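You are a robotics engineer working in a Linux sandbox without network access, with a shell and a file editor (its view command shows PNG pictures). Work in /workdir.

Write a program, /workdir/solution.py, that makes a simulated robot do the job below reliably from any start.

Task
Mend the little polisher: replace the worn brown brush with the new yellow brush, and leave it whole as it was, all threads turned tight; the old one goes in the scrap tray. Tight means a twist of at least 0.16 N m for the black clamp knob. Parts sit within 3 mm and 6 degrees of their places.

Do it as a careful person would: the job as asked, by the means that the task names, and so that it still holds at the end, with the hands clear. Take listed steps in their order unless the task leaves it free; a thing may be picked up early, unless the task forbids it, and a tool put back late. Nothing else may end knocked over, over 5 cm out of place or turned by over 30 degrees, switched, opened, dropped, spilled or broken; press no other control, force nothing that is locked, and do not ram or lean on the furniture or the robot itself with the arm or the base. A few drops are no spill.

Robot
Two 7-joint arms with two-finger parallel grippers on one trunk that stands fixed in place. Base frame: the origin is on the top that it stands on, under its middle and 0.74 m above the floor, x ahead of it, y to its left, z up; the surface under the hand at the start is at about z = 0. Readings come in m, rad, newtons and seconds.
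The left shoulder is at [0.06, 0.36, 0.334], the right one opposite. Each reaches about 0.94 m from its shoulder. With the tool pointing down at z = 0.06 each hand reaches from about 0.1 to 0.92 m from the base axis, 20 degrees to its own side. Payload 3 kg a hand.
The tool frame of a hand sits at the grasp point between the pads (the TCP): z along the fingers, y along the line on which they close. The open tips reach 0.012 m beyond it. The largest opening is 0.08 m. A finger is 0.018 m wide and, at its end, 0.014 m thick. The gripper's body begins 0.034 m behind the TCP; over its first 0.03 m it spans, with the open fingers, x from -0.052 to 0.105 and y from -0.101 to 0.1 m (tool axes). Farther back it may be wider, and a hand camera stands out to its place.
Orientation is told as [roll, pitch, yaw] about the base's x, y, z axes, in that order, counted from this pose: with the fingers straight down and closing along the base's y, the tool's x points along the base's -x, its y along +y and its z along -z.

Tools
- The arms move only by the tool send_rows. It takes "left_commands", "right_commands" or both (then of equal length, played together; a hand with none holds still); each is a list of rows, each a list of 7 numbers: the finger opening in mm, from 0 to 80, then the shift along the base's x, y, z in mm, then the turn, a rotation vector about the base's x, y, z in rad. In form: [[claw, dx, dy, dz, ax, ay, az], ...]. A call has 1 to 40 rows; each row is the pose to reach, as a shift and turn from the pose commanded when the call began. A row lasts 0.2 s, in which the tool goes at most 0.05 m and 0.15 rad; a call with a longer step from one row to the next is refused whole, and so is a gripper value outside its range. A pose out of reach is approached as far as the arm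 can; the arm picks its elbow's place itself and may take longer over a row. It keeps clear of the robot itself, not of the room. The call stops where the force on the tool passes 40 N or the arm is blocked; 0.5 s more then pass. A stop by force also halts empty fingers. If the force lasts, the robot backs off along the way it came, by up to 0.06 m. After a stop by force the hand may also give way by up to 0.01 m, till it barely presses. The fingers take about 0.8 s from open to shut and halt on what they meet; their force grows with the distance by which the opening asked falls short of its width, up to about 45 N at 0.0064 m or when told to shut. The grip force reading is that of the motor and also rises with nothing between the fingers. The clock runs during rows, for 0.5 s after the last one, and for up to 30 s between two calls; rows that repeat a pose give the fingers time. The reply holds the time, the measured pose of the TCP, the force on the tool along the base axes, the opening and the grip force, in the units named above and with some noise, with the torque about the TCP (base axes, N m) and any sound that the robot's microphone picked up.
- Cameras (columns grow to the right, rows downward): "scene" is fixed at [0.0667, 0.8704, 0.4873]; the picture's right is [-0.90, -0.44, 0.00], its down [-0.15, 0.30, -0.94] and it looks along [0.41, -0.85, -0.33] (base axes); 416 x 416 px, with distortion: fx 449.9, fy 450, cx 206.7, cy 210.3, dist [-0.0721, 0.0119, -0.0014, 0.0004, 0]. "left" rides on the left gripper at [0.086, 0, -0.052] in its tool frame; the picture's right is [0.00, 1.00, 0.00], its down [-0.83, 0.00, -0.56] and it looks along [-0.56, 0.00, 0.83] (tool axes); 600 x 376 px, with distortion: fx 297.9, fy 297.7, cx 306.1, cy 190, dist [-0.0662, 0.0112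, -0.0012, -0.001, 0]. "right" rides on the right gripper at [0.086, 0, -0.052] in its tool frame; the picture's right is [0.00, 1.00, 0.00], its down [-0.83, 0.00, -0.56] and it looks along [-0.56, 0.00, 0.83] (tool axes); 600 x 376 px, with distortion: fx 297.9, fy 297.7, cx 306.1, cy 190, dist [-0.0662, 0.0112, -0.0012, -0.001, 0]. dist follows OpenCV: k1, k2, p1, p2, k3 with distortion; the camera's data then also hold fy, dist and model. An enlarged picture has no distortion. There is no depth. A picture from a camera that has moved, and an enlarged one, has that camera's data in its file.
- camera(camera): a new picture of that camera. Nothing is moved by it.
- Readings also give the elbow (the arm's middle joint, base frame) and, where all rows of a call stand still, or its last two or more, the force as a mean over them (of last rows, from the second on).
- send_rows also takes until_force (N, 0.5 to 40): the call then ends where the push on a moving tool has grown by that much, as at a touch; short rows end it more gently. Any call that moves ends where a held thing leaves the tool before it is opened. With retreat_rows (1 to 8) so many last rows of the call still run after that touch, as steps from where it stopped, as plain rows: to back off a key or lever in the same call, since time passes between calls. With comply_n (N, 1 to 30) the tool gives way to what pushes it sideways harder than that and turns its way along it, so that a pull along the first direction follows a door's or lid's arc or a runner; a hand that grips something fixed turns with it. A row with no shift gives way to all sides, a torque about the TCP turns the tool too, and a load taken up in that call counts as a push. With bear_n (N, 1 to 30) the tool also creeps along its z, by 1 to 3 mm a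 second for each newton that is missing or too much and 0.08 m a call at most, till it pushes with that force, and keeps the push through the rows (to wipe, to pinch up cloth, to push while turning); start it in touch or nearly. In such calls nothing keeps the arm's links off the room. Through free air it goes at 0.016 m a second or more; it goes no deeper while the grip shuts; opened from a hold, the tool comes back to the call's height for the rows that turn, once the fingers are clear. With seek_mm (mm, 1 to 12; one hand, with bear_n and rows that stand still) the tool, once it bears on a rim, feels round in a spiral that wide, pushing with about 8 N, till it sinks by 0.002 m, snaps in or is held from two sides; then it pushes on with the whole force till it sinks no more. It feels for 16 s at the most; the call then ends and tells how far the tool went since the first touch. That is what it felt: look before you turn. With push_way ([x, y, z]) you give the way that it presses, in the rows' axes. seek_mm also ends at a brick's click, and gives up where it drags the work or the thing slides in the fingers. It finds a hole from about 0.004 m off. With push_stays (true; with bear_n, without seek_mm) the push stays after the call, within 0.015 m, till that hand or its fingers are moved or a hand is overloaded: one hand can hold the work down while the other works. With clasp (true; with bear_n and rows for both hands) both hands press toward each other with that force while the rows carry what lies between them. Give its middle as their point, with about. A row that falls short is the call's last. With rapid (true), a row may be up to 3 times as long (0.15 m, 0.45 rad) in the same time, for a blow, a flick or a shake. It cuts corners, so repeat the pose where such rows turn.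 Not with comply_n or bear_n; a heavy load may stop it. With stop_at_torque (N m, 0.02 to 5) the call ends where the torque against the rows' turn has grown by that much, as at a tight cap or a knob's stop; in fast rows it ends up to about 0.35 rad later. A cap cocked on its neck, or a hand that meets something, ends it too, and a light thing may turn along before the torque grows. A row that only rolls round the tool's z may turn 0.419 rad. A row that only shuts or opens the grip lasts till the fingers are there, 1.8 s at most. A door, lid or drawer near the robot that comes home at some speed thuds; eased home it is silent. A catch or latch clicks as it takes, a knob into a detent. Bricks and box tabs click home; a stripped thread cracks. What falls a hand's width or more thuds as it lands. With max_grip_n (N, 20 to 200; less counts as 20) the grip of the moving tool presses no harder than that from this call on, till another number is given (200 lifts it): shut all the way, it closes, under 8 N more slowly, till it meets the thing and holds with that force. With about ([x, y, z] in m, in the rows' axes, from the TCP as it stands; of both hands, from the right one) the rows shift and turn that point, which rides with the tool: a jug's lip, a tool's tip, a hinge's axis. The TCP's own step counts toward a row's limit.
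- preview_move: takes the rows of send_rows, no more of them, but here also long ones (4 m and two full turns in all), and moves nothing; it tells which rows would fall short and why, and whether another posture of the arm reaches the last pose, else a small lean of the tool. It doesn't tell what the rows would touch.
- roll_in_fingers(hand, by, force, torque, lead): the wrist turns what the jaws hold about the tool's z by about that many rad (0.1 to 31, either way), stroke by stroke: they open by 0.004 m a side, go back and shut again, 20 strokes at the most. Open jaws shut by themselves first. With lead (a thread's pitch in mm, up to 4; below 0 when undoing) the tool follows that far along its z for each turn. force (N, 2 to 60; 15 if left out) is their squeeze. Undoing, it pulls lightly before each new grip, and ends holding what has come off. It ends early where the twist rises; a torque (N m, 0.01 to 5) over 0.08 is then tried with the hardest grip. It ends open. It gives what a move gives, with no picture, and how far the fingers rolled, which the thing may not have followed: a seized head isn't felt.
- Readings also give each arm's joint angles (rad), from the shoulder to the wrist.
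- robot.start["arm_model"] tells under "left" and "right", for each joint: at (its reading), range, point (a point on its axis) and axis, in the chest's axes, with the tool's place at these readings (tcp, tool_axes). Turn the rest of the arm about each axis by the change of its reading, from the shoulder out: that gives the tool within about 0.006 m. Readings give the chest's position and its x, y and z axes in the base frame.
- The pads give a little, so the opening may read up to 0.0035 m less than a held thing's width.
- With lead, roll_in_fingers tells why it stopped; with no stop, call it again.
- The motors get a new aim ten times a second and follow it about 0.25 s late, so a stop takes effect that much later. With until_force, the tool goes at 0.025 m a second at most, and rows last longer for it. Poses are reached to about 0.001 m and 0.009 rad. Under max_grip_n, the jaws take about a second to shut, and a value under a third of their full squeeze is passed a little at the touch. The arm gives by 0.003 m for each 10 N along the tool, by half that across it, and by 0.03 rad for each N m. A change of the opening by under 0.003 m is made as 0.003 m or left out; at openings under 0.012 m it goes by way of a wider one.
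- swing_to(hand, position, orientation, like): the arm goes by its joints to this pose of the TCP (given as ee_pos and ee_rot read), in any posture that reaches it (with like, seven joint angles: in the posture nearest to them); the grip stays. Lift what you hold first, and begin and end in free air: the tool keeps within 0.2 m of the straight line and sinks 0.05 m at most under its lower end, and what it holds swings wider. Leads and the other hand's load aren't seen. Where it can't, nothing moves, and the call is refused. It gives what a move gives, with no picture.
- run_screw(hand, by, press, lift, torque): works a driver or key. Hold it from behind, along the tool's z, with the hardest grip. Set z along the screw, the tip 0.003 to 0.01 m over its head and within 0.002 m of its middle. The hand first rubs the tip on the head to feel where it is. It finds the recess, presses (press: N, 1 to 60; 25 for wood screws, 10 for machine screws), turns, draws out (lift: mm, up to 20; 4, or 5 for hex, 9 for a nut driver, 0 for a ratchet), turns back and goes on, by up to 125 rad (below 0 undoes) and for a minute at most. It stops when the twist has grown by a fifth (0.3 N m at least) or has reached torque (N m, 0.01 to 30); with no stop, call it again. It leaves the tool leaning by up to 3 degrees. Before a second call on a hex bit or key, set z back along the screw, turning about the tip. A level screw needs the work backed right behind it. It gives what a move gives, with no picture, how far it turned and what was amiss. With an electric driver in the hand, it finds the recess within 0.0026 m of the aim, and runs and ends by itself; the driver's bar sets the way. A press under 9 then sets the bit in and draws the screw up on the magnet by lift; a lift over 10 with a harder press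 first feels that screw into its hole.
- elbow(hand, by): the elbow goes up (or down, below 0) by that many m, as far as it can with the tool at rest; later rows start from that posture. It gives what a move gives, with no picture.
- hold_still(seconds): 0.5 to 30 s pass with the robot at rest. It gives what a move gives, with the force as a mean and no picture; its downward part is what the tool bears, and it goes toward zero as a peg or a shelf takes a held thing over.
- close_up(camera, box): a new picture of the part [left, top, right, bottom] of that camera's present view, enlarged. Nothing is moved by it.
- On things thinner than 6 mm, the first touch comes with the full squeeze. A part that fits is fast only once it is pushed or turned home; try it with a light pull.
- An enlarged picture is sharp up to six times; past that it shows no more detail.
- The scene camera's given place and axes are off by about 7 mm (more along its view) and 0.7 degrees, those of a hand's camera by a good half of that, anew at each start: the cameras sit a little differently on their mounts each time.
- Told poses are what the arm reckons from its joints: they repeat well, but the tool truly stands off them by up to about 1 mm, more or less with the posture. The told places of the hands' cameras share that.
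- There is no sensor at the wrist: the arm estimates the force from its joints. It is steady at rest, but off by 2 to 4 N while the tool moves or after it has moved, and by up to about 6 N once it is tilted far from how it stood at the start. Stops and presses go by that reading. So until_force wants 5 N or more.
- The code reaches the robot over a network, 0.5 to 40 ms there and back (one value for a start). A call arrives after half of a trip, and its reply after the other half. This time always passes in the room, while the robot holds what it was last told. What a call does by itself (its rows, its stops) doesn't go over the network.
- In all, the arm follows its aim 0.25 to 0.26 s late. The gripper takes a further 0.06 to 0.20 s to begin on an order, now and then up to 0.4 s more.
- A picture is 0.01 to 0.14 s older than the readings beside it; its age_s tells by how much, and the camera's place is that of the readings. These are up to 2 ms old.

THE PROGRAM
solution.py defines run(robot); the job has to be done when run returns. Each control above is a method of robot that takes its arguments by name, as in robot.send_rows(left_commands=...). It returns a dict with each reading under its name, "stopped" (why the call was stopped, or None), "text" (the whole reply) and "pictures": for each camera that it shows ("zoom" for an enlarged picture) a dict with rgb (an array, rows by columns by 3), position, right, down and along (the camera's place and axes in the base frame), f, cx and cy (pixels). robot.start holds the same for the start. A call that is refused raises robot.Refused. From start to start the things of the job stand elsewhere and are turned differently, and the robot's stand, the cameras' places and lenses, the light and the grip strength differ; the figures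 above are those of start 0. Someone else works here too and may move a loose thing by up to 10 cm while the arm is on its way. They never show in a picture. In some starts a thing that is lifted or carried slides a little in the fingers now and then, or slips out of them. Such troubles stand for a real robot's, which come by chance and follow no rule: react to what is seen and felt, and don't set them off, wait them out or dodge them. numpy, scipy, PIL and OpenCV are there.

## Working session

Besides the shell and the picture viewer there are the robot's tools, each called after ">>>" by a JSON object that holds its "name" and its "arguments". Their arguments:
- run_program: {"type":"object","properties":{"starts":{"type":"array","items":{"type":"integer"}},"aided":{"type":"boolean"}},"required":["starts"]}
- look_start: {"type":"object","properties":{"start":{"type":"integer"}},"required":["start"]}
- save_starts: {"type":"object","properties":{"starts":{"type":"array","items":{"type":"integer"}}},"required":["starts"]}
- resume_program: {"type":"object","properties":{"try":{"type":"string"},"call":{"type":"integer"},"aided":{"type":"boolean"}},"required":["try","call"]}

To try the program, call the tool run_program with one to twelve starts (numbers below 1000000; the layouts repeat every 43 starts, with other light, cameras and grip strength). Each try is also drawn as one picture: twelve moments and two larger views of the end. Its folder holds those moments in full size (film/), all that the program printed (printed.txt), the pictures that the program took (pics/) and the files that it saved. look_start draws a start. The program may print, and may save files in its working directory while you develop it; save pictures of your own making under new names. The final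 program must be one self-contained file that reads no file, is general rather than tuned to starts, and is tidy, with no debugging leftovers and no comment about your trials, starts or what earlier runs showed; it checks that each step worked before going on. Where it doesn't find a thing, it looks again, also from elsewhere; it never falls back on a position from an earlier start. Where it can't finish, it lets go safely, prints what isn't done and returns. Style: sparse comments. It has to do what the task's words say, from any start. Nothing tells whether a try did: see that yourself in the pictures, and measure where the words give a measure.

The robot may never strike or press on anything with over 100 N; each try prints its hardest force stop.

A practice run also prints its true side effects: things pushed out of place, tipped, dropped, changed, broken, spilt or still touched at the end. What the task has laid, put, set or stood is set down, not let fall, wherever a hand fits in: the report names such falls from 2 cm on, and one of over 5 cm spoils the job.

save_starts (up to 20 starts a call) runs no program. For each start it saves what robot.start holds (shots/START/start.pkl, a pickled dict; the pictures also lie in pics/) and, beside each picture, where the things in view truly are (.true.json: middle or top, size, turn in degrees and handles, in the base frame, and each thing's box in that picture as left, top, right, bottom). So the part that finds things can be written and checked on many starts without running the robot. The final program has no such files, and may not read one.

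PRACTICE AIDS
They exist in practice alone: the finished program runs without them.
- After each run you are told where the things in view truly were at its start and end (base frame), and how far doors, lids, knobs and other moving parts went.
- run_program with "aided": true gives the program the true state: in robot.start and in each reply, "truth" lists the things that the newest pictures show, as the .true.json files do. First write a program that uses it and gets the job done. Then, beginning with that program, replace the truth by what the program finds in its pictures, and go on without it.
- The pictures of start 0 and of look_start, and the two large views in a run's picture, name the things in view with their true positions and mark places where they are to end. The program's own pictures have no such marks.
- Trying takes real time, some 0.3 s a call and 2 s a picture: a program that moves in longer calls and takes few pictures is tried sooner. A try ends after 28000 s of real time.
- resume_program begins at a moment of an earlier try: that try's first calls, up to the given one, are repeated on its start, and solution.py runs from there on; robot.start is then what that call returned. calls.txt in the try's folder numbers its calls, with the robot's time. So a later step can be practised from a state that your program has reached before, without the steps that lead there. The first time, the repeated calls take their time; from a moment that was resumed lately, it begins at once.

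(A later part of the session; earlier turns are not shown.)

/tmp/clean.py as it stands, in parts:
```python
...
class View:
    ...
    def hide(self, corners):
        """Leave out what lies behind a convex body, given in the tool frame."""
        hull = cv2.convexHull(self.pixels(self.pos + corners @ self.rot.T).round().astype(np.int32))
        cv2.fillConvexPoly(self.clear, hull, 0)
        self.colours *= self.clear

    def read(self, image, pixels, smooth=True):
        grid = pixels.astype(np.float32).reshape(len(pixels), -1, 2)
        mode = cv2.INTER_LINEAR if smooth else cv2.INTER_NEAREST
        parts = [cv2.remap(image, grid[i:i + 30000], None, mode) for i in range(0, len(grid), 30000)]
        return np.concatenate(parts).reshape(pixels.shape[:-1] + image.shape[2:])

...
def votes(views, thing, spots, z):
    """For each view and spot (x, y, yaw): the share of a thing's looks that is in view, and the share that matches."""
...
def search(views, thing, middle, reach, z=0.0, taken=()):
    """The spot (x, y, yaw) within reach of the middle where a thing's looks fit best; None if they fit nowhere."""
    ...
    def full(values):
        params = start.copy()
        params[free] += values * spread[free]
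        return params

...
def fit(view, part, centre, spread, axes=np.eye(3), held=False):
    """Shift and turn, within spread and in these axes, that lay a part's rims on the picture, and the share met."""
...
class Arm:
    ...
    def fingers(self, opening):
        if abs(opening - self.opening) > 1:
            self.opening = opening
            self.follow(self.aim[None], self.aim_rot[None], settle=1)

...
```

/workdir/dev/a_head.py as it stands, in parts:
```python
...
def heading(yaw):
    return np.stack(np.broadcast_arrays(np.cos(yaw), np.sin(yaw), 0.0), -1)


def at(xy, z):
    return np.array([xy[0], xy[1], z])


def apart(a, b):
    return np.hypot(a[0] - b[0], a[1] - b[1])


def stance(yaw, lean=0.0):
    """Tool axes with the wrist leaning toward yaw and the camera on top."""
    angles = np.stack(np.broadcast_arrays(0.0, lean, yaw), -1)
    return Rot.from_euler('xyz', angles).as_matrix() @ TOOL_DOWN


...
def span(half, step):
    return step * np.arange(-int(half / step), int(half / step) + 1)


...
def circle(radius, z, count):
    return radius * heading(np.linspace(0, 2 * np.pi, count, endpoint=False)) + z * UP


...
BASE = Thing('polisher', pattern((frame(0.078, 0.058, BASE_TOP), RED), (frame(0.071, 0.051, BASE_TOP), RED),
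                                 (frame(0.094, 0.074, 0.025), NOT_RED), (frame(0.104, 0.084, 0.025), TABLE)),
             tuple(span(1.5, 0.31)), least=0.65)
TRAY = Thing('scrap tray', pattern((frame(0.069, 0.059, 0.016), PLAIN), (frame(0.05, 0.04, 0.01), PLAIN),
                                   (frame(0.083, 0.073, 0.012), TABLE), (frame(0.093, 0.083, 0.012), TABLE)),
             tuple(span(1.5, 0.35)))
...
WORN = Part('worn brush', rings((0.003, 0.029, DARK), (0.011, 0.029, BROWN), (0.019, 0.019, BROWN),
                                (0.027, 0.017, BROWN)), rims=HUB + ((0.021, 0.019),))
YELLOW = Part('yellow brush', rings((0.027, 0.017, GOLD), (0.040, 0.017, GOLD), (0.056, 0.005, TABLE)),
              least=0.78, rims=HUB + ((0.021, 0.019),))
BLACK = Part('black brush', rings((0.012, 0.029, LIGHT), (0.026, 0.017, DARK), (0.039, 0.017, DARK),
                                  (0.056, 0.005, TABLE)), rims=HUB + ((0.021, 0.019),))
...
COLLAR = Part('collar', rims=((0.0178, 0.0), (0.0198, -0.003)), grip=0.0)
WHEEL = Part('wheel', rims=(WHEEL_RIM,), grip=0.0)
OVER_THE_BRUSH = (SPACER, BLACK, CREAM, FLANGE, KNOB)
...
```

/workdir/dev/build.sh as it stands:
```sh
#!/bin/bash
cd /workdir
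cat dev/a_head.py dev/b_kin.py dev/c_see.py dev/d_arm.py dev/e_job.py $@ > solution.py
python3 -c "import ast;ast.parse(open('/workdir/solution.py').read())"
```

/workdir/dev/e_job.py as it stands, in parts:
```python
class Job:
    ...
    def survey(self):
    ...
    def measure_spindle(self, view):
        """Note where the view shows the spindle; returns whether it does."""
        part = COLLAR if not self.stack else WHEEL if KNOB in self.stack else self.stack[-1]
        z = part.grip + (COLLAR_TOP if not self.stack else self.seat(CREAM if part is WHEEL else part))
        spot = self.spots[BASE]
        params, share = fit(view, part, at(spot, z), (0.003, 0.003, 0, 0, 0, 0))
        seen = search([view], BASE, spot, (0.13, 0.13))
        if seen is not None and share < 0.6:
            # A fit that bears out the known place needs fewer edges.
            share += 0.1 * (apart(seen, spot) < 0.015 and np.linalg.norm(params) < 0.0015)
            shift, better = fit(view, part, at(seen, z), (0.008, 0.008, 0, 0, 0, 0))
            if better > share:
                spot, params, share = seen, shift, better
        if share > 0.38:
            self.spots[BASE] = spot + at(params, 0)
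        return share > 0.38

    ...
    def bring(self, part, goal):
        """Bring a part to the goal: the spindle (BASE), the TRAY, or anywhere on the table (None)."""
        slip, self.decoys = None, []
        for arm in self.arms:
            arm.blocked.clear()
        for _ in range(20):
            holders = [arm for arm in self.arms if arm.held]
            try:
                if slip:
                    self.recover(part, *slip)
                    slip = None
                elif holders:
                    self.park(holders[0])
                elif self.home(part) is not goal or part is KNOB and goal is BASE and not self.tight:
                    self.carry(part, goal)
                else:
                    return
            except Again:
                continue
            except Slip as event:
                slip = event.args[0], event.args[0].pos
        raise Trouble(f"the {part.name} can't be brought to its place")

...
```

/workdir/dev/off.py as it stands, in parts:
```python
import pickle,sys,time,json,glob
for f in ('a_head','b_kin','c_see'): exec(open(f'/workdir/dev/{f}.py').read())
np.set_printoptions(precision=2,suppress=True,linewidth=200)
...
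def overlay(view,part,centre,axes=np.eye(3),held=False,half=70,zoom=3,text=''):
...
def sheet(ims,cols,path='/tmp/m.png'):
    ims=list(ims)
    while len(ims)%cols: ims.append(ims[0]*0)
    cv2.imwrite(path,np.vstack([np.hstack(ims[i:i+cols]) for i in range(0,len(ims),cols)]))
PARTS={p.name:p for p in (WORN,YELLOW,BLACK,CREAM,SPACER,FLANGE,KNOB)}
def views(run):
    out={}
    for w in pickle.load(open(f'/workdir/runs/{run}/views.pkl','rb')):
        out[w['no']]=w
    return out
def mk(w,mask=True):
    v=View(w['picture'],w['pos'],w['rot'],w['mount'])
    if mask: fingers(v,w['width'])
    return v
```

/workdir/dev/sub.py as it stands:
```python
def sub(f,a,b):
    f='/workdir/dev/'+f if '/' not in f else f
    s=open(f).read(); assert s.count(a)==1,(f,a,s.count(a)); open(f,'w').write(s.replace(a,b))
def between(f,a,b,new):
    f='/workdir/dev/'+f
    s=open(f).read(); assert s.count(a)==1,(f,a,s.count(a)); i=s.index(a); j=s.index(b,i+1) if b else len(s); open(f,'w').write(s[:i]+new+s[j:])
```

```bash
cd /workdir && cat > /tmp/a.py <<'EOF'
exec(open('/workdir/dev/off.py').read())
import re
V=views('033_start317')
ims=[]
for no in (52,57,62):
    v=mk(V[no]); c=np.array([0.2489,-0.1433,0.1208])
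    ims.append(overlay(v,BLACK,c,half=60,zoom=4,text=str(no)))
sheet(ims,3,'/tmp/m1.png')
big=np.hstack([V[no]['picture']['rgb'][:,:,::-1] for no in (52,53)])
a=cv2.imread('/tmp/m1.png'); big=np.pad(big,((0,0),(0,a.shape[1]-big.shape[1]),(0,0)))
cv2.imwrite('/tmp/m.png',np.vstack([a,big]))
from collections import defaultdict
S=defaultdict(list)
for f in sorted(glob.glob('/workdir/runs/03[03]_start*/log.txt')):
    L=open(f).read().split('\n')
    for i,l in enumerate(L):
        if 'measure_spindle(' in l:
            j=i-1; sh=[]
            while 'fit(' in L[j]:
                m=re.search(r'fit\(view\d+,([a-z ]+),.*,([0-9.]+)\) cpu',L[j]); sh.append(float(m.group(2))); name=m.group(1); j-=1
            e=re.search(r'err_mm=\[(.*)\]',l); e=np.linalg.norm([float(x) for x in e.group(1).split()]) if e else -1
            S[name].append((round(max(sh),2),round(e,1)))
for k,v in S.items(): print(k,len(v),sorted(v)[:7],'maxerr',max(e for _,e in v))
EOF
python3 /tmp/a.py
```

```text
wheel 24 [(0.62, np.float64(0.8)), (0.65, np.float64(0.6)), (0.67, np.float64(0.2)), (0.68, np.float64(0.9)), (0.71, np.float64(0.9)), (0.72, np.float64(0.4)), (0.77, np.float64(0.7))] maxerr 1.5
flange 48 [(0.53, np.float64(0.5)), (0.58, np.float64(0.3)), (0.58, np.float64(0.5)), (0.58, np.float64(0.9)), (0.59, np.float64(0.3)), (0.59, np.float64(0.6)), (0.6, np.float64(0.2))] maxerr 1.4
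buffing wheel 49 [(0.44, np.float64(0.9)), (0.47, np.float64(1.1)), (0.48, np.float64(0.7)), (0.48, np.float64(1.1)), (0.48, np.float64(1.5)), (0.49, np.float64(1.0)), (0.52, np.float64(0.1))] maxerr 1.8
black brush 51 [(0.34, np.float64(2.3)), (0.37, np.float64(0.1)), (0.4, np.float64(0.8)), (0.41, np.float64(1.3)), (0.41, np.float64(1.6)), (0.46, np.float64(0.1)), (0.48, np.float64(1.1))] maxerr 2.3
spacer 49 [(0.52, np.float64(0.3)), (0.53, np.float64(1.5)), (0.55, np.float64(0.8)), (0.55, np.float64(0.9)), (0.55, np.float64(1.4)), (0.56, np.float64(0.1)), (0.57, np.float64(0.9))] maxerr 2.3
worn brush 24 [(0.46, np.float64(0.9)), (0.46, np.float64(2.0)), (0.47, np.float64(0.0)), (0.47, np.float64(0.5)), (0.48, np.float64(0.6)), (0.49, np.float64(0.5)), (0.5, np.float64(0.1))] maxerr 2.0
collar 25 [(0.49, np.float64(2.0)), (0.51, np.float64(0.8)), (0.52, np.float64(0.3)), (0.53, np.float64(0.6)), (0.55, np.float64(0.7)), (0.55, np.float64(0.9)), (0.56, np.float64(0.5))] maxerr 2.0
yellow brush 24 [(0.44, np.float64(1.7)), (0.46, np.float64(1.9)), (0.47, np.float64(0.5)), (0.5, np.float64(0.3)), (0.5, np.float64(0.6)), (0.51, np.float64(0.4)), (0.51, np.float64(0.6))] maxerr 1.9
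```

View /tmp/m.png

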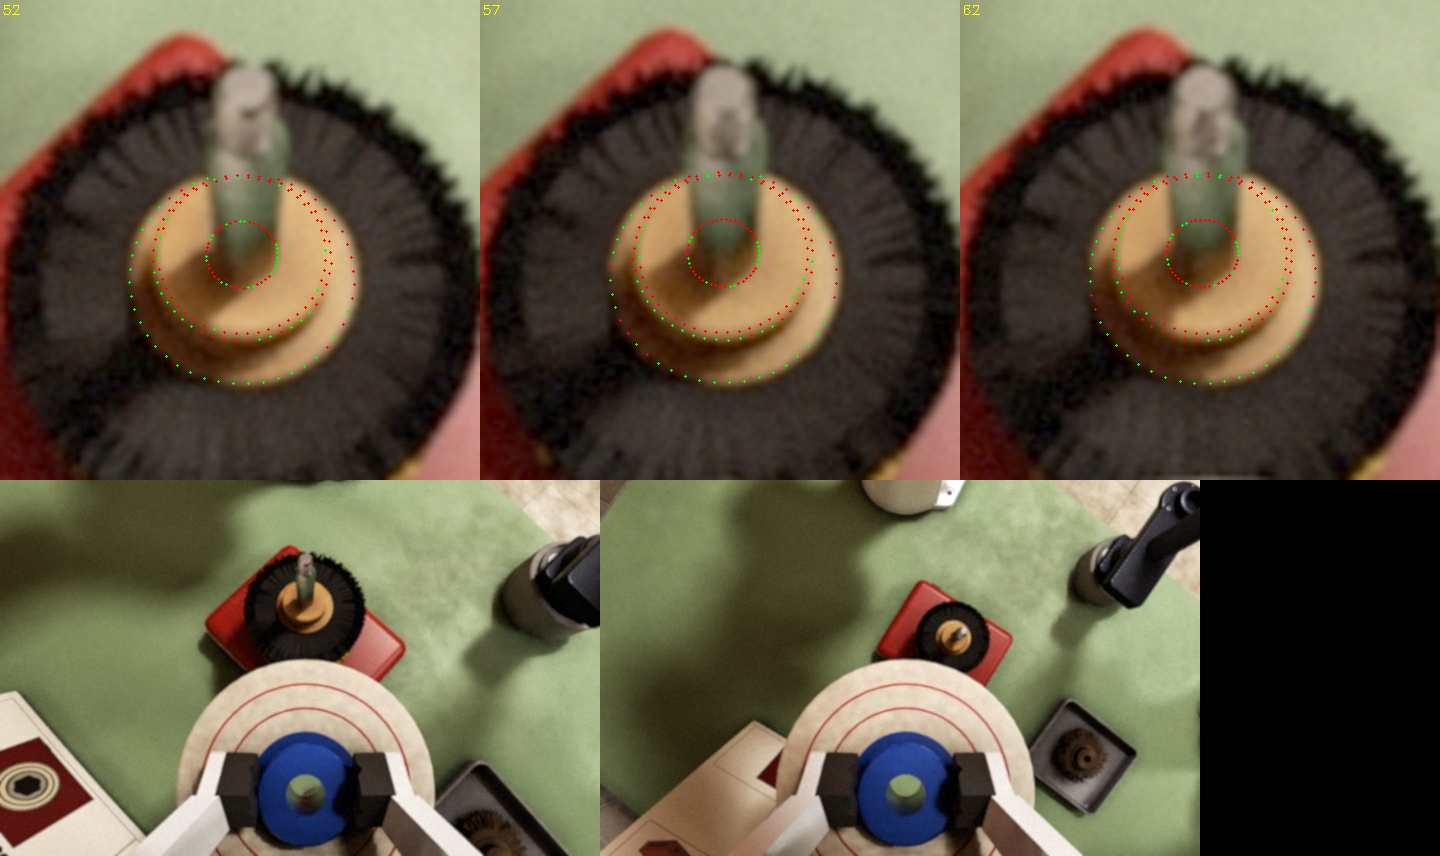

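```bash
cd /workdir && cat > /tmp/a.py <<'EOF'
exec(open('/workdir/dev/off.py').read())
import re
rng=np.random.default_rng(0)
P=dict(PARTS,wheel=WHEEL,collar=COLLAR)
good=[];bad=[]
for d in sorted(glob.glob('/workdir/runs/033_start*')):
    V=views(d.split('/')[-1]); L=open(d+'/log.txt').read().split('\n')
    for i,l in enumerate(L):
        if 'measure_spindle(' in l:
            j=i-1
            while 'fit(' in L[j-1]: j-=1
            m=re.search(r'fit\(view(\d+),([a-z ]+),\[(.*?)\]',L[j]); w=V[int(m.group(1))]; part=P[m.group(2)]; c=np.array(eval('['+m.group(3)+']'))
            spot=np.array(eval('['+re.search(r'spot=\[(.*?)\]',l).group(1)+']'))
            v=mk(w)
            if w['held']:
                h=PARTS[w['held']]; r=h.radius+0.003
                v.hide(np.r_[circle(r,0.02-h.grip,24),circle(r,-h.grip,24)]@stance(0,h.lean))
            s,r=np.ravel(votes([v],BASE,spot[None],0.0)); good.append((round(r/max(s,1e-6),2),round(s,2)))
            if rng.random()<0.6:
                off=rng.uniform(0.005,0.03)*heading(rng.uniform(0,6.3))
                p,sh=fit(v,part,at(spot,c[2])+off,(0.003,0.003,0,0,0,0)); s,r=np.ravel(votes([v],BASE,(spot+off)[None],0.0))
                ok=r>BASE.least*s and np.linalg.norm(p)<0.0015
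                bad.append((round(sh+0.1*ok,2),bool(ok),round(1000*np.linalg.norm(off+p[:3]),1),part.name))
print(len(good),[(float(a),float(b)) for a,b in sorted(good)[:8]], 'least shown',min(b for a,b in good))
print(len(bad),[(float(a),b,float(c),d) for a,b,c,d in sorted([b for b in bad if b[2]>2],reverse=True)[:8]])
EOF
python3 /tmp/a.py
```

```text
147 [(0.53, 0.61), (0.6, 0.66), (0.61, 0.8), (0.62, 0.66), (0.62, 0.7), (0.62, 0.81), (0.62, 0.89), (0.62, 0.89)] least shown 0.55
80 [(0.45, False, 13.4, 'spacer'), (0.43, False, 22.1, 'spacer'), (0.43, False, 21.7, 'spacer'), (0.43, False, 21.5, 'spacer'), (0.42, False, 14.5, 'worn brush'), (0.42, False, 12.3, 'spacer'), (0.4, False, 21.1, 'spacer'), (0.39, False, 14.9, 'black brush')]
```

```bash
cd /workdir && cat > /tmp/a.py <<'EOF'
exec(open('/workdir/dev/off.py').read())
import re
P=dict(PARTS,wheel=WHEEL,collar=COLLAR)
B2=replace(BASE,least=0.55,shown=0.5)
out=[];n1=0
for d in sorted(glob.glob('/workdir/runs/03[03]_start*')):
    V=views(d.split('/')[-1]); L=open(d+'/log.txt').read().split('\n')
    for i,l in enumerate(L):
        if 'measure_spindle(' in l:
            w=V[int(re.search(r'view(\d+)',l).group(1))]
            spot=np.array(eval('['+re.search(r'spot=\[(.*?)\]',l).group(1)+']'))
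            v=mk(w)
            if w['held']:
                h=PARTS[w['held']]; r=h.radius+0.003
                v.hide(np.r_[circle(r,0.02-h.grip,24),circle(r,-h.grip,24)]@stance(0,h.lean))
            a=search([v],BASE,spot,(0.13,0.13)); b=search([v],B2,spot,(0.13,0.13))
            out.append((a is None,b is None,None if b is None else round(1000*apart(b,spot),1)))
print(len(out),'strict none',sum(o[0] for o in out),'relaxed none',sum(o[1] for o in out))
print('err where only relaxed',sorted(float(o[2]) for o in out if o[0] and not o[1]))
print('err strict',sorted(float(o[2]) for o in out if not o[0])[-10:])
EOF
python3 /tmp/a.py
```

```text
294 strict none 116 relaxed none 22
err where only relaxed [0.1, 0.2, 0.2, 0.3, 0.3, 0.4, 0.4, 0.6, 0.7, 0.8, 0.8, 0.8, 0.9, 0.9, 1.1, 1.2, 1.2, 1.2, 1.3, 1.3, 1.3, 1.3, 1.4, 1.4, 1.5, 1.6, 1.6, 1.6, 1.7, 1.7, 1.8, 1.8, 1.8, 1.8, 1.8, 1.9, 1.9, 1.9, 2.0, 2.1, 2.1, 2.2, 2.2, 2.3, 2.4, 2.4, 2.4, 2.4, 2.5, 2.5, 2.5, 2.5, 2.6, 2.7, 2.7, 2.7, 2.7, 2.9, 2.9, 2.9, 3.2, 3.2, 3.2, 3.3, 3.3, 3.4, 3.4, 3.4, 3.4, 3.4, 3.5, 3.6, 3.7, 3.7, 3.7, 3.7, 3.8, 3.8, 4.0, 4.1, 4.2, 4.2, 4.3, 4.3, 4.4, 4.5, 4.5, 14.1, 19.7, 26.7, 26.9, 26.9, 32.7, 115.6]
err strict [4.7, 4.8, 4.8, 4.9, 5.2, 5.3, 6.1, 8.1, 26.2, 28.5]
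```

```bash
cd /workdir && cat > /tmp/ed.py <<'EOF'
exec(open('/workdir/dev/sub.py').read())
sub('a_head.py', "             tuple(span(1.5, 0.31)), least=0.65)\n", "             tuple(span(1.5, 0.31)), least=0.65)\nHALF_HIDDEN_BASE = replace(BASE, least=0.57, shown=0.5)\n")
sub('e_job.py', "        seen = search([view], BASE, spot, (0.13, 0.13))\n", "        seen = search([view], HALF_HIDDEN_BASE, spot, (0.13, 0.13))\n")
EOF
python3 /tmp/ed.py && cat > /tmp/a.py <<'EOF'
exec(open('/workdir/dev/off.py').read())
for f in ('d_arm','e_job'): exec(open(f'/workdir/dev/{f}.py').read())
import re
rng=np.random.default_rng(1)
P=dict(PARTS,wheel=WHEEL,collar=COLLAR)
res={0:[],1:[]}
for d in sorted(glob.glob('/workdir/runs/03[03]_start*')):
    V=views(d.split('/')[-1]); L=open(d+'/log.txt').read().split('\n')
    for i,l in enumerate(L):
        if 'measure_spindle(' in l:
            j=i-1
            while 'fit(' in L[j-1]: j-=1
            m=re.search(r'fit\(view(\d+),([a-z ]+),\[(.*?)\]',L[j]); w=V[int(m.group(1))]; part=P[m.group(2)]; c=np.array(eval('['+m.group(3)+']'))
            spot=np.array(eval('['+re.search(r'spot=\[(.*?)\]',l).group(1)+']'))
            true=spot[:2]-np.array([float(x) for x in re.search(r'err_mm=\[(.*)\]',l).group(1).split()])/1000
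            v=mk(w)
            if w['held']:
                h=PARTS[w['held']]; r=h.radius+0.003
                v.hide(np.r_[circle(r,0.02-h.grip,24),circle(r,-h.grip,24)]@stance(0,h.lean))
            job=Job.__new__(Job); full=[YELLOW if part is YELLOW else WORN,*OVER_THE_BRUSH]
            job.stack=[] if part is COLLAR else full if part is WHEEL else full[:full.index(part)+1]
            for k in (0,1):
                job.spots={BASE:np.r_[c[:2],spot[2]]+k*rng.uniform(0.004,0.05)*heading(rng.uniform(0,6.3))}
                ok=job.measure_spindle(v); res[k].append((ok,round(1000*float(apart(job.spots[BASE],true)),1)))
for k in (0,1):
    r=res[k]; print('moved' if k else 'same',len(r),'not found',sum(not o for o,_ in r),'worst accepted',sorted(e for o,e in r if o)[-8:])
EOF
python3 /tmp/a.py
```

```text
same 294 not found 0 worst accepted [1.9, 1.9, 2.0, 2.0, 2.0, 2.0, 2.0, 2.3]
moved 294 not found 36 worst accepted [1.8, 1.9, 1.9, 2.0, 2.0, 2.0, 2.1, 2.4]
```

```bash
cd /workdir && cat > /tmp/a.py <<'EOF'
import glob,re,numpy as np
seen={}; starts=set()
for f in sorted(glob.glob('/workdir/runs/0*_start*/log.txt')):
    T=open(f).read()
    if 'survey(' not in T or 'DROP' in T: continue
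    st=f.split('start')[1].split('/')[0]; starts.add(st)
    base=None; step=''
    for l in T.split('\n'):
        m=re.search(r'measure_spindle.*spot=\[(.*?)\]',l)
        if m: base=np.array(eval('['+m.group(1)+']'))
        m=re.search(r'bring\((.*)\)',l)
        if m: step=m.group(1)
        m=re.search(r'recover\(([a-z ]+),(\w+),\[(.*?)\]',l)
        if m and base is not None:
            p=np.array(eval('['+m.group(3)+']'))
            seen.setdefault((st,step),[]).append((f.split('/')[3][:3],round(float(np.hypot(*(p-base)[:2])),3),round(float(p[2]),3)))
print(len(starts),'starts')
for k,v in sorted(seen.items(),key=lambda kv:kv[0][1]): print(k,v[-2:])
EOF
python3 /tmp/a.py; head -5 runs/033_start318/calls.txt | cut -c1-250; sed -n 238,239p runs/033_start318/calls.txt | cut -c1-300
```

```text
39 starts
('102', 'black brush,None') [('021', 0.408, 0.073)]
('3', 'black brush,polisher') [('021', 0.401, 0.064)]
('9', 'black brush,polisher') [('021', 0.28, 0.064)]
('210', 'black brush,polisher') [('030', 0.431, 0.21)]
('9', 'buffing wheel,None') [('021', 0.0, 0.212)]
('108', 'buffing wheel,None') [('023', 0.423, 0.22)]
('320', 'buffing wheel,None') [('033', 0.0, 0.212)]
('101', 'buffing wheel,polisher') [('024', 0.307, 0.166)]
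('9', 'flange,None') [('021', 0.002, 0.22)]
('318', 'flange,polisher') [('033', 0.45, 0.14)]
('211', 'knob,polisher') [('030', 0.001, 0.18)]
('318', 'spacer,polisher') [('033', 0.156, 0.175)]
('101', 'worn brush,scrap tray') [('023', 0.152, 0.38), ('023', 0.143, 0.38)]
('320', 'yellow brush,polisher') [('033', 0.168, 0.22)]
1 1.2 s send_rows
2 1.9 s send_rows
3 5.3 s swing_to
4 6.2 s send_rows
5 6.9 s send_rows
238 410.7 s send_rows
239 412.1 s send_rows
```

```bash
cd /workdir && cat > /tmp/ed.py <<'EOF'
exec(open('/workdir/dev/sub.py').read())
sub('e_job.py', "            except Slip as event:\n", "            except Slip as event:\n                print(f'The {part.name} has slipped from the fingers.')\n")
EOF
python3 /tmp/ed.py && dev/build.sh && cp solution.py /tmp/clean.py && awk 'length>120' solution.py | wc -l; python3 -m pyflakes solution.py 2>&1 | head; python3 -m pycodestyle --max-line-length=120 solution.py 2>&1 | head -5; grep -n -B3 "^class \|^def " solution.py | awk -F'[-:]' '{print}' | grep -c . ; python3 - <<'EOF'
L=open('/workdir/solution.py').read().split('\n')
for i,l in enumerate(L):
    if (l.startswith(('def ','class ','@')) and not L[i-1].startswith(('@','#'))) and not (L[i-1]=='' and L[i-2]=='' and L[i-3]!=''): print('blank',i,l)
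import ast,re
src='\n'.join(L); t=ast.parse(src)
names=[n.name for n in ast.walk(t) if isinstance(n,(ast.FunctionDef,ast.ClassDef))]+[x.id for n in t.body if isinstance(n,ast.Assign) for tg in n.targets for x in ast.walk(tg) if isinstance(x,ast.Name)]
print('unused',[n for n in names if len(re.findall(r'\b'+n+r'\b',src))<2])
print(len(L))
EOF
grep -n "open(\|import " solution.py; (timeout 550 python3 dev/fake.py 2>&1 | tail -4)
```

```text
0
python3.13: No module named pyflakes
python3.13: No module named pycodestyle
176
unused ['run']
1350
6:from collections import namedtuple
7:from contextlib import suppress
8:from dataclasses import dataclass, replace
10:import cv2
11:import numpy as np
12:from scipy import ndimage, optimize
13:from scipy.spatial.transform import Rotation as Rot
  File "/workdir/dev/fake.py", line 76, in <module>
    seeds=eval(sys.argv[1]); ns=eval(sys.argv[2]) if len(sys.argv)>2 else range(43)
               ~~~~~~~~^^^
IndexError: list index out of range
```

```bash
cd /workdir && sed -n 1,100p dev/fake.py | cut -c1-200 | head -100; (timeout 550 python3 dev/fake.py "[0]" 2>&1 | tail -4)
```

```text
"""Kinematic stand-in: runs the planning of the whole job without physics or vision."""
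import sys,pickle,json,glob,collections,multiprocessing as mp
exec(open('/tmp/clean.py').read())
NM={'little polisher':BASE,'scrap tray':TRAY,'polisher leaflet':LEAFLET,'new yellow brush':YELLOW}
def layout(n):
    out={}
    for k in (n,n+43,n+86):
        for f in glob.glob(f'/workdir/shots/{k}/pics/*.true.json'):
            d=json.load(open(f))
            for t in (d if isinstance(d,list) else d.get('things',d)):
                if t['name'] in NM:
                    c=t.get('centre',t.get('top')); out[NM[t['name']]]=np.array([c[0],c[1],np.radians(t['yaw'])])
    if TRAY not in out: out[TRAY]=np.array([0.26,out[BASE][1]+0.25,1.57])
    if YELLOW not in out: out[YELLOW]=np.array([out[BASE][0],out[BASE][1]-0.2*np.sign(out[TRAY][1]-out[BASE][1]),0])
    if LEAFLET in out:
        x,y,a=out[LEAFLET]; a+=np.pi/2; out[LEAFLET]=np.r_[(np.array([x,y,0])-0.0965*heading(a))[:2],a]
    return out
def one(arg):
    n,seed=arg; rng=np.random.default_rng([n,seed])
    class R: pass
    r=R(); r.start=pickle.load(open(f'/workdir/shots/{n}/start.pkl','rb')); job=Job(r); st=job.arms[0].state; ev=collections.Counter(); notes=[]
    def put(arm,p,Rm):
        q,sl=arm.chain.inverse(p[None],Rm[None])
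        st[f'{arm.name}_ee_pos']=p; st[f'{arm.name}_ee_rot']=Rot.from_matrix(Rm@TOOL_DOWN).as_euler('xyz'); st[f'{arm.name}_joint angles']=q[0]; st[f'{arm.name}_elbow']=arm.chain.forward(q)[2][0,3]
        arm.aim,arm.aim_rot=p,Rm
    def follow(self,points,rots,settle=0,**o):
        self.resting=False
        q,sl=self.chain.inverse(points,rots); c,rad=self.chain.balls(q)
        room=(distance(job.solids(self),c[:,2:])-rad[2:]).min(1)
        if room[points[:,2]>0.21].min(initial=1)<-0.005: notes.append(f'HIT {self.name} {points[room.argmin()].round(2)} {room.min():.3f}')
        if sl.min()<-0.05:
            k=max((sl<-0.05).argmax()-1,0); notes.append(f'short {self.name} {points[k].round(2)}'); put(self,points[k],rots[k]); return 'fell short'
        put(self,points[-1],rots[-1]); ev['rows']+=len(points)
    def swing(self,p,Rm):
        if self.chain.inverse(p[None],Rm[None])[1][0]<0: notes.append(f'refused {self.name} {p.round(2)}'); return 'refused'
        self.resting=False; put(self,p,Rm); ev['swing' if apart(p,self.rest_point)>0.01 else 'rest']+=1
    def look(self,mask=True):
        v=View.__new__(View); v.picture=r.start['pictures'][self.name]; v.place(self.pos,self.rot,self.mount); v.clear=np.ones((376,600),np.uint8); v.colours=np.ones((376,600),np.uint16)
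        for sd in (-1,1):
            v.hide(lattice([-0.011,0.011],sd*(0.015+np.array([0,0.016])),[-0.008,0.012])); v.hide(np.r_[lattice([-0.011,0.011],sd*(0.015+np.array([0.006,0.018])),[-0.006]),lattice([-0.013,0.013],sd*(0
        return v
    def grasp(self,part,width=None): self.held,self.level=part,self.lean; return True
    def feel(self,z,force,step=0.006):
        if self.glide(at(self.aim,z+(0.004 if step==0.002 else 0)),step=0.03): self.baulk(self.aim,self.yaw)
        return False
    Arm.follow,Arm.swing,Arm.look,Arm.grasp,Arm.feel=follow,swing,look,grasp,feel
    Arm.fingers=lambda s,o:None; Arm.spin=lambda s,c,a:True; Arm.roll=lambda s,b,**o:('come off twist',0); Arm.in_fingers=lambda s:0.0; Arm.raise_elbow=lambda s:None
    def tighten(s,arm): s.tight=True
    moved=set()
    def locate(s,arm,part,mid):
        if seed and part in s.spots and part not in moved and s.stack[:1]!=[WORN] and part is not WORN and rng.random()<0.35:
            moved.add(part)
            for _ in range(50):
                p=s.spots[part]+rng.uniform(0.05,0.1)*heading(rng.uniform(0,6.3))
                if distance([*FIXTURES,*s.bodies(part),post((0.06,0.36),0.1,1),post((0.06,-0.36),0.1,1)],at(p,0))>part.radius+0.01 and p[0]>0.04: s.spots[part]=p; break
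    def survey(s):
        s.spots.update(layout(n)); s.floors[YELLOW]=0.0
        for a in s.arms: put(a,a.rest_point,stance(a.rest_yaw,LEAN)); a.resting=True
        cells=lattice(np.arange(0,0.7,0.025),np.arange(-0.8,0.8,0.025),[0.0]); s.room=cells,np.minimum(np.minimum(cells[:,0]+0.005,0.7-cells[:,0]),0.62-np.abs(cells[:,1]))
    def calibrate(s,arm):
        m,yaw=s.approach(arm,s.spots[BASE],(HIGH,0.275,0.215),LEAN,but=BASE); arm.calibrated=m>0
        if m>0: s.activate(arm); s.travel(arm,at(s.spots[BASE],0.34),yaw,LEAN)
        else: notes.append(f'uncal {arm.name}')
    _ch=CH
    def choose(s,part,goal):
        o=_ch(s,part,goal)
        if o[2] is not goal or o[1]!=part.lean: notes.append(f'relay {part.name} {s.spots.get(part,np.zeros(3))[:2].round(2)} lean {o[1]:.1f}')
        return o
    Job.tighten,Job.locate,Job.survey,Job.calibrate,Job.choose=tighten,locate,survey,calibrate,choose
    Job.measure_spindle=lambda s,v:True; Job.notice=lambda s,v:None; Job.find=lambda s,*a,**k:True; Job.measure_part=lambda s,v,p:p
    try: job.mend(); res='ok'
    except Trouble as e: res=f'FAIL {e} '+str({k.name:v[:2].round(2).tolist() for k,v in job.spots.items() if k.name in str(e) or k is BASE})
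    return n,seed,res,dict(ev),notes
CH=Job.choose
if __name__=='__main__':
    seeds=eval(sys.argv[1]); ns=eval(sys.argv[2]) if len(sys.argv)>2 else range(43)
    tot=collections.Counter()
    with mp.Pool(mp.cpu_count(),maxtasksperchild=1) as P:
        for n,seed,res,ev,notes in P.imap(one,[(n,s) for s in seeds for n in ns]):
            tot.update(ev); tot[res[:4]]+=1
            if notes or res!='ok': print(n,seed,res,'|',' ; '.join(list(dict.fromkeys(notes))[:3]),len(notes))
    print(dict(tot))
30 0 ok | relay spacer [0.3 0. ] lean 0.4 1
{'rows': 40832, 'rest': 107, 'ok': 43, 'swing': 45}
```

>>> {"name": "run_program", "arguments": {"starts": [4302,4305,4307,4308,4311,4327,4340,4341,4300,4301,4303,4304]}}

```text
start 4302: the program ran to its end; ended at 763 s after 428 calls; force stops 0; side effects: none; picture: runs/034_start4302/film.png
truly, at the start (base frame, m): little polisher middle [0.254, -0.068, 0.085], turned -93.0 degrees; new yellow brush middle [0.39, -0.26, 0.015], turned 115.0 degrees; black shine brush middle [0.254, -0.068, 0.102], turned -93.0 degrees; cream buffing wheel middle [0.254, -0.068, 0.131], turned -93.0 degrees; steel flange middle [0.254, -0.068, 0.152], turned -93.0 degrees; black clamp knob middle [0.254, -0.068, 0.169], turned -93.0 degrees; worn brown brush middle [0.254, -0.068, 0.061], turned -93.0 degrees; scrap tray top [0.26, 0.135, 0.004], turned -90.0 degrees; polisher leaflet middle [0.592, -0.202, 0.133], turned -82.0 degrees; waterproofing spray can middle [0.71, 0.43, 0.095], turned -90.0 degrees; leather grease tin middle [0.69, 0.32, 0.018], turned -60.0 degrees
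truly, at the end (base frame, m): little polisher middle [0.254, -0.068, 0.085], turned -93.0 degrees; new yellow brush middle [0.254, -0.068, 0.061], turned 77.0 degrees; black shine brush middle [0.254, -0.069, 0.102], turned 4.0 degrees; cream buffing wheel middle [0.254, -0.068, 0.131], turned -139.0 degrees; steel flange middle [0.254, -0.068, 0.152], turned -55.0 degrees; black clamp knob middle [0.254, -0.068, 0.169], turned -158.0 degrees
The worn brush has slipped from the fingers.
The polisher is mended.

start 4305: the program ran to its end; ended at 738 s after 393 calls; force stops 0; side effects: none; picture: runs/034_start4305/film.png
truly, at the start (base frame, m): little polisher middle [0.314, 0.006, 0.085], turned -45.0 degrees; new yellow brush middle [0.132, -0.118, 0.015], turned 20.0 degrees; black shine brush middle [0.314, 0.006, 0.102], turned -45.0 degrees; cream buffing wheel middle [0.314, 0.006, 0.131], turned -45.0 degrees; steel flange middle [0.314, 0.006, 0.152], turned -45.0 degrees; black clamp knob middle [0.314, 0.006, 0.169], turned -45.0 degrees; worn brown brush middle [0.314, 0.006, 0.061], turned -45.0 degrees; scrap tray top [0.26, 0.235, 0.004], turned -90.0 degrees; waterproofing spray can middle [0.71, 0.53, 0.095], turned -90.0 degrees; leather grease tin middle [0.69, 0.42, 0.018], turned -60.0 degrees; polisher leaflet middle [0.629, 0.063, 0.133], turned -82.0 degrees
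truly, at the end (base frame, m): little polisher middle [0.314, 0.006, 0.085], turned -45.0 degrees; new yellow brush middle [0.314, 0.007, 0.061], turned -117.0 degrees; cream buffing wheel middle [0.314, 0.007, 0.131], turned -103.0 degrees; steel flange middle [0.314, 0.006, 0.152], turned -135.0 degrees; black clamp knob middle [0.314, 0.006, 0.169], turned -12.0 degrees; worn brown brush middle [0.256, 0.237, 0.019], turned -72.0 degrees; scrap tray top [0.26, 0.235, 0.004], turned -90.0 degrees
The polisher is mended.

start 4307: the program ran to its end; ended at 743 s after 398 calls; force stops 0; side effects: none; picture: runs/034_start4307/film.png
truly, at the start (base frame, m): little polisher middle [0.201, 0.105, 0.085], turned -43.0 degrees; new yellow brush middle [0.221, -0.154, 0.015], turned -163.0 degrees; black shine brush middle [0.201, 0.105, 0.102], turned -43.0 degrees; cream buffing wheel middle [0.201, 0.105, 0.131], turned -43.0 degrees; steel flange middle [0.201, 0.105, 0.152], turned -43.0 degrees; black clamp knob middle [0.201, 0.105, 0.169], turned -43.0 degrees; worn brown brush middle [0.201, 0.105, 0.061], turned -43.0 degrees; scrap tray top [0.26, 0.335, 0.004], turned -90.0 degrees; polisher leaflet middle [0.613, 0.057, 0.133], turned -86.0 degrees; waterproofing spray can middle [0.71, 0.63, 0.095], turned -90.0 degrees; scrap tray middle [0.26, 0.335, 0.011], turned -90.0 degrees
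truly, at the end (base frame, m): little polisher middle [0.201, 0.105, 0.085], turned -44.0 degrees; new yellow brush middle [0.201, 0.105, 0.061], turned 140.0 degrees; black shine brush middle [0.201, 0.105, 0.102], turned -52.0 degrees; cream buffing wheel middle [0.201, 0.105, 0.131], turned -49.0 degrees; steel flange middle [0.201, 0.105, 0.152], turned -40.0 degrees; black clamp knob middle [0.201, 0.105, 0.169], turned -114.0 degrees; worn brown brush middle [0.258, 0.335, 0.019], turned -58.0 degrees; scrap tray top [0.26, 0.335, 0.004], turned -90.0 degrees
The flange has slipped from the fingers.
The spacer has slipped from the fingers.
The polisher is mended.

start 4308: the program ran to its end; ended at 857 s after 516 calls; force stops 0; side effects: none; picture: runs/034_start4308/film.png
truly, at the start (base frame, m): little polisher middle [0.2, -0.13, 0.085], turned -33.0 degrees; new yellow brush middle [0.263, -0.318, 0.015], turned 157.0 degrees; black shine brush middle [0.2, -0.13, 0.102], turned -33.0 degrees; cream buffing wheel middle [0.2, -0.13, 0.131], turned -33.0 degrees; steel flange middle [0.2, -0.13, 0.152], turned -33.0 degrees; black clamp knob middle [0.2, -0.13, 0.169], turned -33.0 degrees; worn brown brush middle [0.2, -0.13, 0.061], turned -33.0 degrees; scrap tray top [0.26, 0.135, 0.004], turned -90.0 degrees; polisher leaflet middle [0.544, 0.023, 0.133], turned -97.0 degrees
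truly, at the end (base frame, m): little polisher middle [0.2, -0.129, 0.085], turned -33.0 degrees; new yellow brush middle [0.2, -0.13, 0.061], turned 165.0 degrees; black shine brush middle [0.199, -0.13, 0.102], turned -41.0 degrees; cream buffing wheel middle [0.2, -0.13, 0.131], turned 55.0 degrees; steel flange middle [0.2, -0.129, 0.152], turned -3.0 degrees; black clamp knob middle [0.2, -0.129, 0.169], turned -92.0 degrees; worn brown brush middle [0.257, 0.135, 0.019], turned -110.0 degrees; scrap tray top [0.26, 0.135, 0.004], turned -90.0 degrees
The polisher is mended.

start 4311: the program ran to its end; ended at 725 s after 398 calls; force stops 0; side effects: none; picture: runs/034_start4311/film.png
truly, at the start (base frame, m): little polisher middle [0.201, 0.123, 0.085], turned -60.0 degrees; new yellow brush middle [0.132, -0.087, 0.015], turned -30.0 degrees; black shine brush middle [0.201, 0.123, 0.102], turned -60.0 degrees; cream buffing wheel middle [0.201, 0.123, 0.131], turned -60.0 degrees; steel flange middle [0.201, 0.123, 0.152], turned -60.0 degrees; black clamp knob middle [0.201, 0.123, 0.169], turned -60.0 degrees; worn brown brush middle [0.201, 0.123, 0.061], turned -60.0 degrees; scrap tray top [0.26, 0.335, 0.004], turned -90.0 degrees; polisher leaflet middle [0.518, 0.08, 0.133], turned -105.0 degrees
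truly, at the end (base frame, m): little polisher middle [0.201, 0.123, 0.085], turned -60.0 degrees; new yellow brush middle [0.2, 0.123, 0.061], turned -84.0 degrees; black shine brush middle [0.201, 0.123, 0.102], turned -75.0 degrees; cream buffing wheel middle [0.201, 0.123, 0.131], turned -58.0 degrees; steel flange middle [0.201, 0.123, 0.152], turned -52.0 degrees; black clamp knob middle [0.201, 0.123, 0.169], turned -114.0 degrees; worn brown brush middle [0.257, 0.34, 0.019], turned -64.0 degrees; scrap tray top [0.26, 0.335, 0.004], turned -90.0 degrees
The polisher is mended.

start 4327: the program ran to its end; ended at 800 s after 465 calls; force stops 0; side effects: none; picture: runs/034_start4327/film.png
truly, at the start (base frame, m): little polisher middle [0.292, -0.065, 0.085], turned -138.0 degrees; new yellow brush middle [0.281, -0.296, 0.015], turned -28.0 degrees; black shine brush middle [0.292, -0.065, 0.102], turned -138.0 degrees; cream buffing wheel middle [0.292, -0.065, 0.131], turned -138.0 degrees; steel flange middle [0.292, -0.065, 0.152], turned -138.0 degrees; black clamp knob middle [0.292, -0.065, 0.169], turned -138.0 degrees; worn brown brush middle [0.292, -0.065, 0.061], turned -138.0 degrees; scrap tray top [0.26, 0.235, 0.004], turned -90.0 degrees; polisher leaflet middle [0.574, 0.081, 0.133], turned -109.0 degrees; shoelace box middle [0.7, -0.48, 0.05], turned -97.0 degrees; leather grease tin middle [0.69, 0.42, 0.018], turned -60.0 degrees; scrap tray middle [0.26, 0.235, 0.011], turned -90.0 degrees
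truly, at the end (base frame, m): little polisher middle [0.292, -0.065, 0.085], turned -138.0 degrees; new yellow brush middle [0.292, -0.065, 0.061], turned -60.0 degrees; black shine brush middle [0.292, -0.065, 0.102], turned 178.0 degrees; cream buffing wheel middle [0.292, -0.065, 0.131], turned 159.0 degrees; steel flange middle [0.292, -0.065, 0.152], turned 145.0 degrees; black clamp knob middle [0.292, -0.065, 0.169], turned 172.0 degrees; worn brown brush middle [0.256, 0.235, 0.019], turned 150.0 degrees; scrap tray top [0.26, 0.235, 0.004], turned -90.0 degrees
The black brush has slipped from the fingers.
The polisher is mended.

start 4340: the program ran to its end; ended at 732 s after 396 calls; force stops 0; side effects: none; picture: runs/034_start4340/film.png
truly, at the start (base frame, m): little polisher middle [0.344, -0.07, 0.085], turned -83.0 degrees; new yellow brush middle [0.111, -0.179, 0.015], turned 7.0 degrees; black shine brush middle [0.344, -0.07, 0.102], turned -83.0 degrees; cream buffing wheel middle [0.344, -0.07, 0.131], turned -83.0 degrees; steel flange middle [0.344, -0.07, 0.152], turned -83.0 degrees; black clamp knob middle [0.344, -0.07, 0.169], turned -83.0 degrees; worn brown brush middle [0.344, -0.07, 0.061], turned -83.0 degrees; scrap tray top [0.26, 0.135, 0.004], turned -90.0 degrees; polisher leaflet middle [0.581, -0.225, 0.133], turned -85.0 degrees; waterproofing spray can middle [0.71, 0.43, 0.095], turned -90.0 degrees; leather grease tin middle [0.69, 0.32, 0.018], turned -60.0 degrees
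truly, at the end (base frame, m): little polisher middle [0.344, -0.07, 0.085], turned -83.0 degrees; new yellow brush middle [0.344, -0.07, 0.061], turned 36.0 degrees; black shine brush middle [0.344, -0.07, 0.102], turned -91.0 degrees; cream buffing wheel middle [0.344, -0.069, 0.131], turned -87.0 degrees; steel flange middle [0.344, -0.069, 0.152], turned -81.0 degrees; black clamp knob middle [0.344, -0.07, 0.169], turned -168.0 degrees; worn brown brush middle [0.258, 0.138, 0.019], turned 178.0 degrees; scrap tray top [0.26, 0.135, 0.004], turned -90.0 degrees
The polisher is mended.

start 4341: the program ran to its end; ended at 717 s after 386 calls; force stops 0; side effects: none; picture: runs/034_start4341/film.png
truly, at the start (base frame, m): little polisher middle [0.217, -0.128, 0.085], turned -154.0 degrees; new yellow brush middle [0.291, -0.312, 0.015], turned 8.0 degrees; black shine brush middle [0.217, -0.128, 0.102], turned -154.0 degrees; cream buffing wheel middle [0.217, -0.128, 0.131], turned -154.0 degrees; steel flange middle [0.217, -0.128, 0.152], turned -154.0 degrees; black clamp knob middle [0.217, -0.128, 0.169], turned -154.0 degrees; worn brown brush middle [0.217, -0.128, 0.061], turned -154.0 degrees; scrap tray top [0.26, 0.135, 0.004], turned -90.0 degrees; polisher leaflet middle [0.628, -0.02, 0.133], turned -101.0 degrees; shoelace box middle [0.7, -0.58, 0.05], turned -97.0 degrees
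truly, at the end (base frame, m): little polisher middle [0.217, -0.127, 0.085], turned -155.0 degrees; new yellow brush middle [0.218, -0.128, 0.061], turned -4.0 degrees; black shine brush middle [0.218, -0.128, 0.102], turned -147.0 degrees; cream buffing wheel middle [0.217, -0.128, 0.131], turned -156.0 degrees; steel flange middle [0.218, -0.128, 0.152], turned -171.0 degrees; black clamp knob middle [0.217, -0.127, 0.169], turned 142.0 degrees; worn brown brush middle [0.258, 0.136, 0.019], turned 137.0 degrees; scrap tray top [0.26, 0.135, 0.004], turned -90.0 degrees
The polisher is mended.

start 4300: the program ran to its end; ended at 799 s after 431 calls; force stops 0; side effects: none; picture: runs/034_start4300/film.png
truly, at the start (base frame, m): little polisher middle [0.256, -0.017, 0.085], turned -57.0 degrees; black shine brush middle [0.256, -0.017, 0.102], turned -57.0 degrees; cream buffing wheel middle [0.256, -0.017, 0.131], turned -57.0 degrees; steel flange middle [0.256, -0.017, 0.152], turned -57.0 degrees; black clamp knob middle [0.256, -0.017, 0.169], turned -57.0 degrees; worn brown brush middle [0.256, -0.017, 0.061], turned -57.0 degrees; scrap tray top [0.26, 0.235, 0.004], turned -90.0 degrees; polisher leaflet middle [0.554, 0.036, 0.133], turned -91.0 degrees
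truly, at the end (base frame, m): little polisher middle [0.256, -0.017, 0.085], turned -57.0 degrees; new yellow brush middle [0.256, -0.018, 0.061], turned 53.0 degrees; black shine brush middle [0.255, -0.018, 0.102], turned -98.0 degrees; cream buffing wheel middle [0.256, -0.018, 0.131], turned -56.0 degrees; steel flange middle [0.256, -0.017, 0.152], turned -68.0 degrees; black clamp knob middle [0.256, -0.017, 0.169], turned 78.0 degrees; worn brown brush middle [0.256, 0.234, 0.019], turned -96.0 degrees; scrap tray top [0.26, 0.235, 0.004], turned -90.0 degrees
The polisher is mended.

start 4301: the program ran to its end; ended at 1009 s after 547 calls; force stops 0; side effects: none; picture: runs/034_start4301/film.png
truly, at the start (base frame, m): little polisher middle [0.204, -0.173, 0.085], turned -75.0 degrees; new yellow brush middle [0.362, -0.414, 0.015], turned 19.0 degrees; black shine brush middle [0.204, -0.173, 0.102], turned -75.0 degrees; cream buffing wheel middle [0.204, -0.173, 0.131], turned -75.0 degrees; steel flange middle [0.204, -0.173, 0.152], turned -75.0 degrees; black clamp knob middle [0.204, -0.173, 0.169], turned -75.0 degrees; worn brown brush middle [0.204, -0.173, 0.061], turned -75.0 degrees; scrap tray top [0.26, 0.135, 0.004], turned -90.0 degrees; polisher leaflet middle [0.605, -0.138, 0.133], turned -99.0 degrees
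truly, at the end (base frame, m): little polisher middle [0.204, -0.173, 0.085], turned -75.0 degrees; new yellow brush middle [0.204, -0.173, 0.061], turned 116.0 degrees; black shine brush middle [0.204, -0.173, 0.102], turned -68.0 degrees; cream buffing wheel middle [0.204, -0.173, 0.131], turned -68.0 degrees; steel flange middle [0.204, -0.173, 0.152], turned -58.0 degrees; black clamp knob middle [0.204, -0.173, 0.169], turned 152.0 degrees
The polisher is mended.

start 4303: the program ran to its end; ended at 728 s after 391 calls; force stops 0; side effects: none; picture: runs/034_start4303/film.png
truly, at the start (base frame, m): little polisher middle [0.142, -0.166, 0.085], turned -115.0 degrees; new yellow brush middle [0.356, -0.241, 0.015], turned 16.0 degrees; black shine brush middle [0.142, -0.166, 0.102], turned -115.0 degrees; cream buffing wheel middle [0.142, -0.166, 0.131], turned -115.0 degrees; steel flange middle [0.142, -0.166, 0.152], turned -115.0 degrees; black clamp knob middle [0.142, -0.166, 0.169], turned -115.0 degrees; worn brown brush middle [0.142, -0.166, 0.061], turned -115.0 degrees; polisher leaflet middle [0.585, -0.09, 0.133], turned -104.0 degrees
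truly, at the end (base frame, m): little polisher middle [0.142, -0.166, 0.085], turned -115.0 degrees; new yellow brush middle [0.142, -0.166, 0.061], turned -5.0 degrees; black shine brush middle [0.142, -0.166, 0.102], turned 44.0 degrees; cream buffing wheel middle [0.142, -0.166, 0.131], turned 23.0 degrees; steel flange middle [0.142, -0.166, 0.152], turned -119.0 degrees; black clamp knob middle [0.142, -0.166, 0.169], turned -168.0 degrees; worn brown brush middle [0.259, 0.036, 0.019], turned 156.0 degrees; scrap tray top [0.26, 0.035, 0.004], turned -90.0 degrees
The polisher is mended.

start 4304: the program ran to its end; ended at 682 s after 382 calls; force stops 0; side effects: none; picture: runs/034_start4304/film.png
truly, at the start (base frame, m): little polisher middle [0.216, 0.141, 0.085], turned -95.0 degrees; new yellow brush middle [0.116, -0.09, 0.015], turned 73.0 degrees; black shine brush middle [0.216, 0.141, 0.102], turned -95.0 degrees; cream buffing wheel middle [0.216, 0.141, 0.131], turned -95.0 degrees; steel flange middle [0.216, 0.141, 0.152], turned -95.0 degrees; black clamp knob middle [0.216, 0.141, 0.169], turned -95.0 degrees; worn brown brush middle [0.216, 0.141, 0.061], turned -95.0 degrees; scrap tray top [0.26, 0.335, 0.004], turned -90.0 degrees; polisher leaflet middle [0.572, 0.036, 0.133], turned -105.0 degrees; waterproofing spray can middle [0.71, 0.63, 0.095], turned -90.0 degrees; scrap tray middle [0.26, 0.335, 0.011], turned -90.0 degrees
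truly, at the end (base frame, m): little polisher middle [0.216, 0.141, 0.085], turned -95.0 degrees; new yellow brush middle [0.215, 0.141, 0.061], turned 14.0 degrees; black shine brush middle [0.216, 0.141, 0.102], turned -96.0 degrees; cream buffing wheel middle [0.216, 0.141, 0.131], turned -87.0 degrees; steel flange middle [0.216, 0.141, 0.152], turned -7.0 degrees; black clamp knob middle [0.216, 0.141, 0.169], turned -158.0 degrees; worn brown brush middle [0.258, 0.339, 0.019], turned -80.0 degrees; scrap tray top [0.26, 0.335, 0.004], turned -90.0 degrees
The polisher is mended.
```

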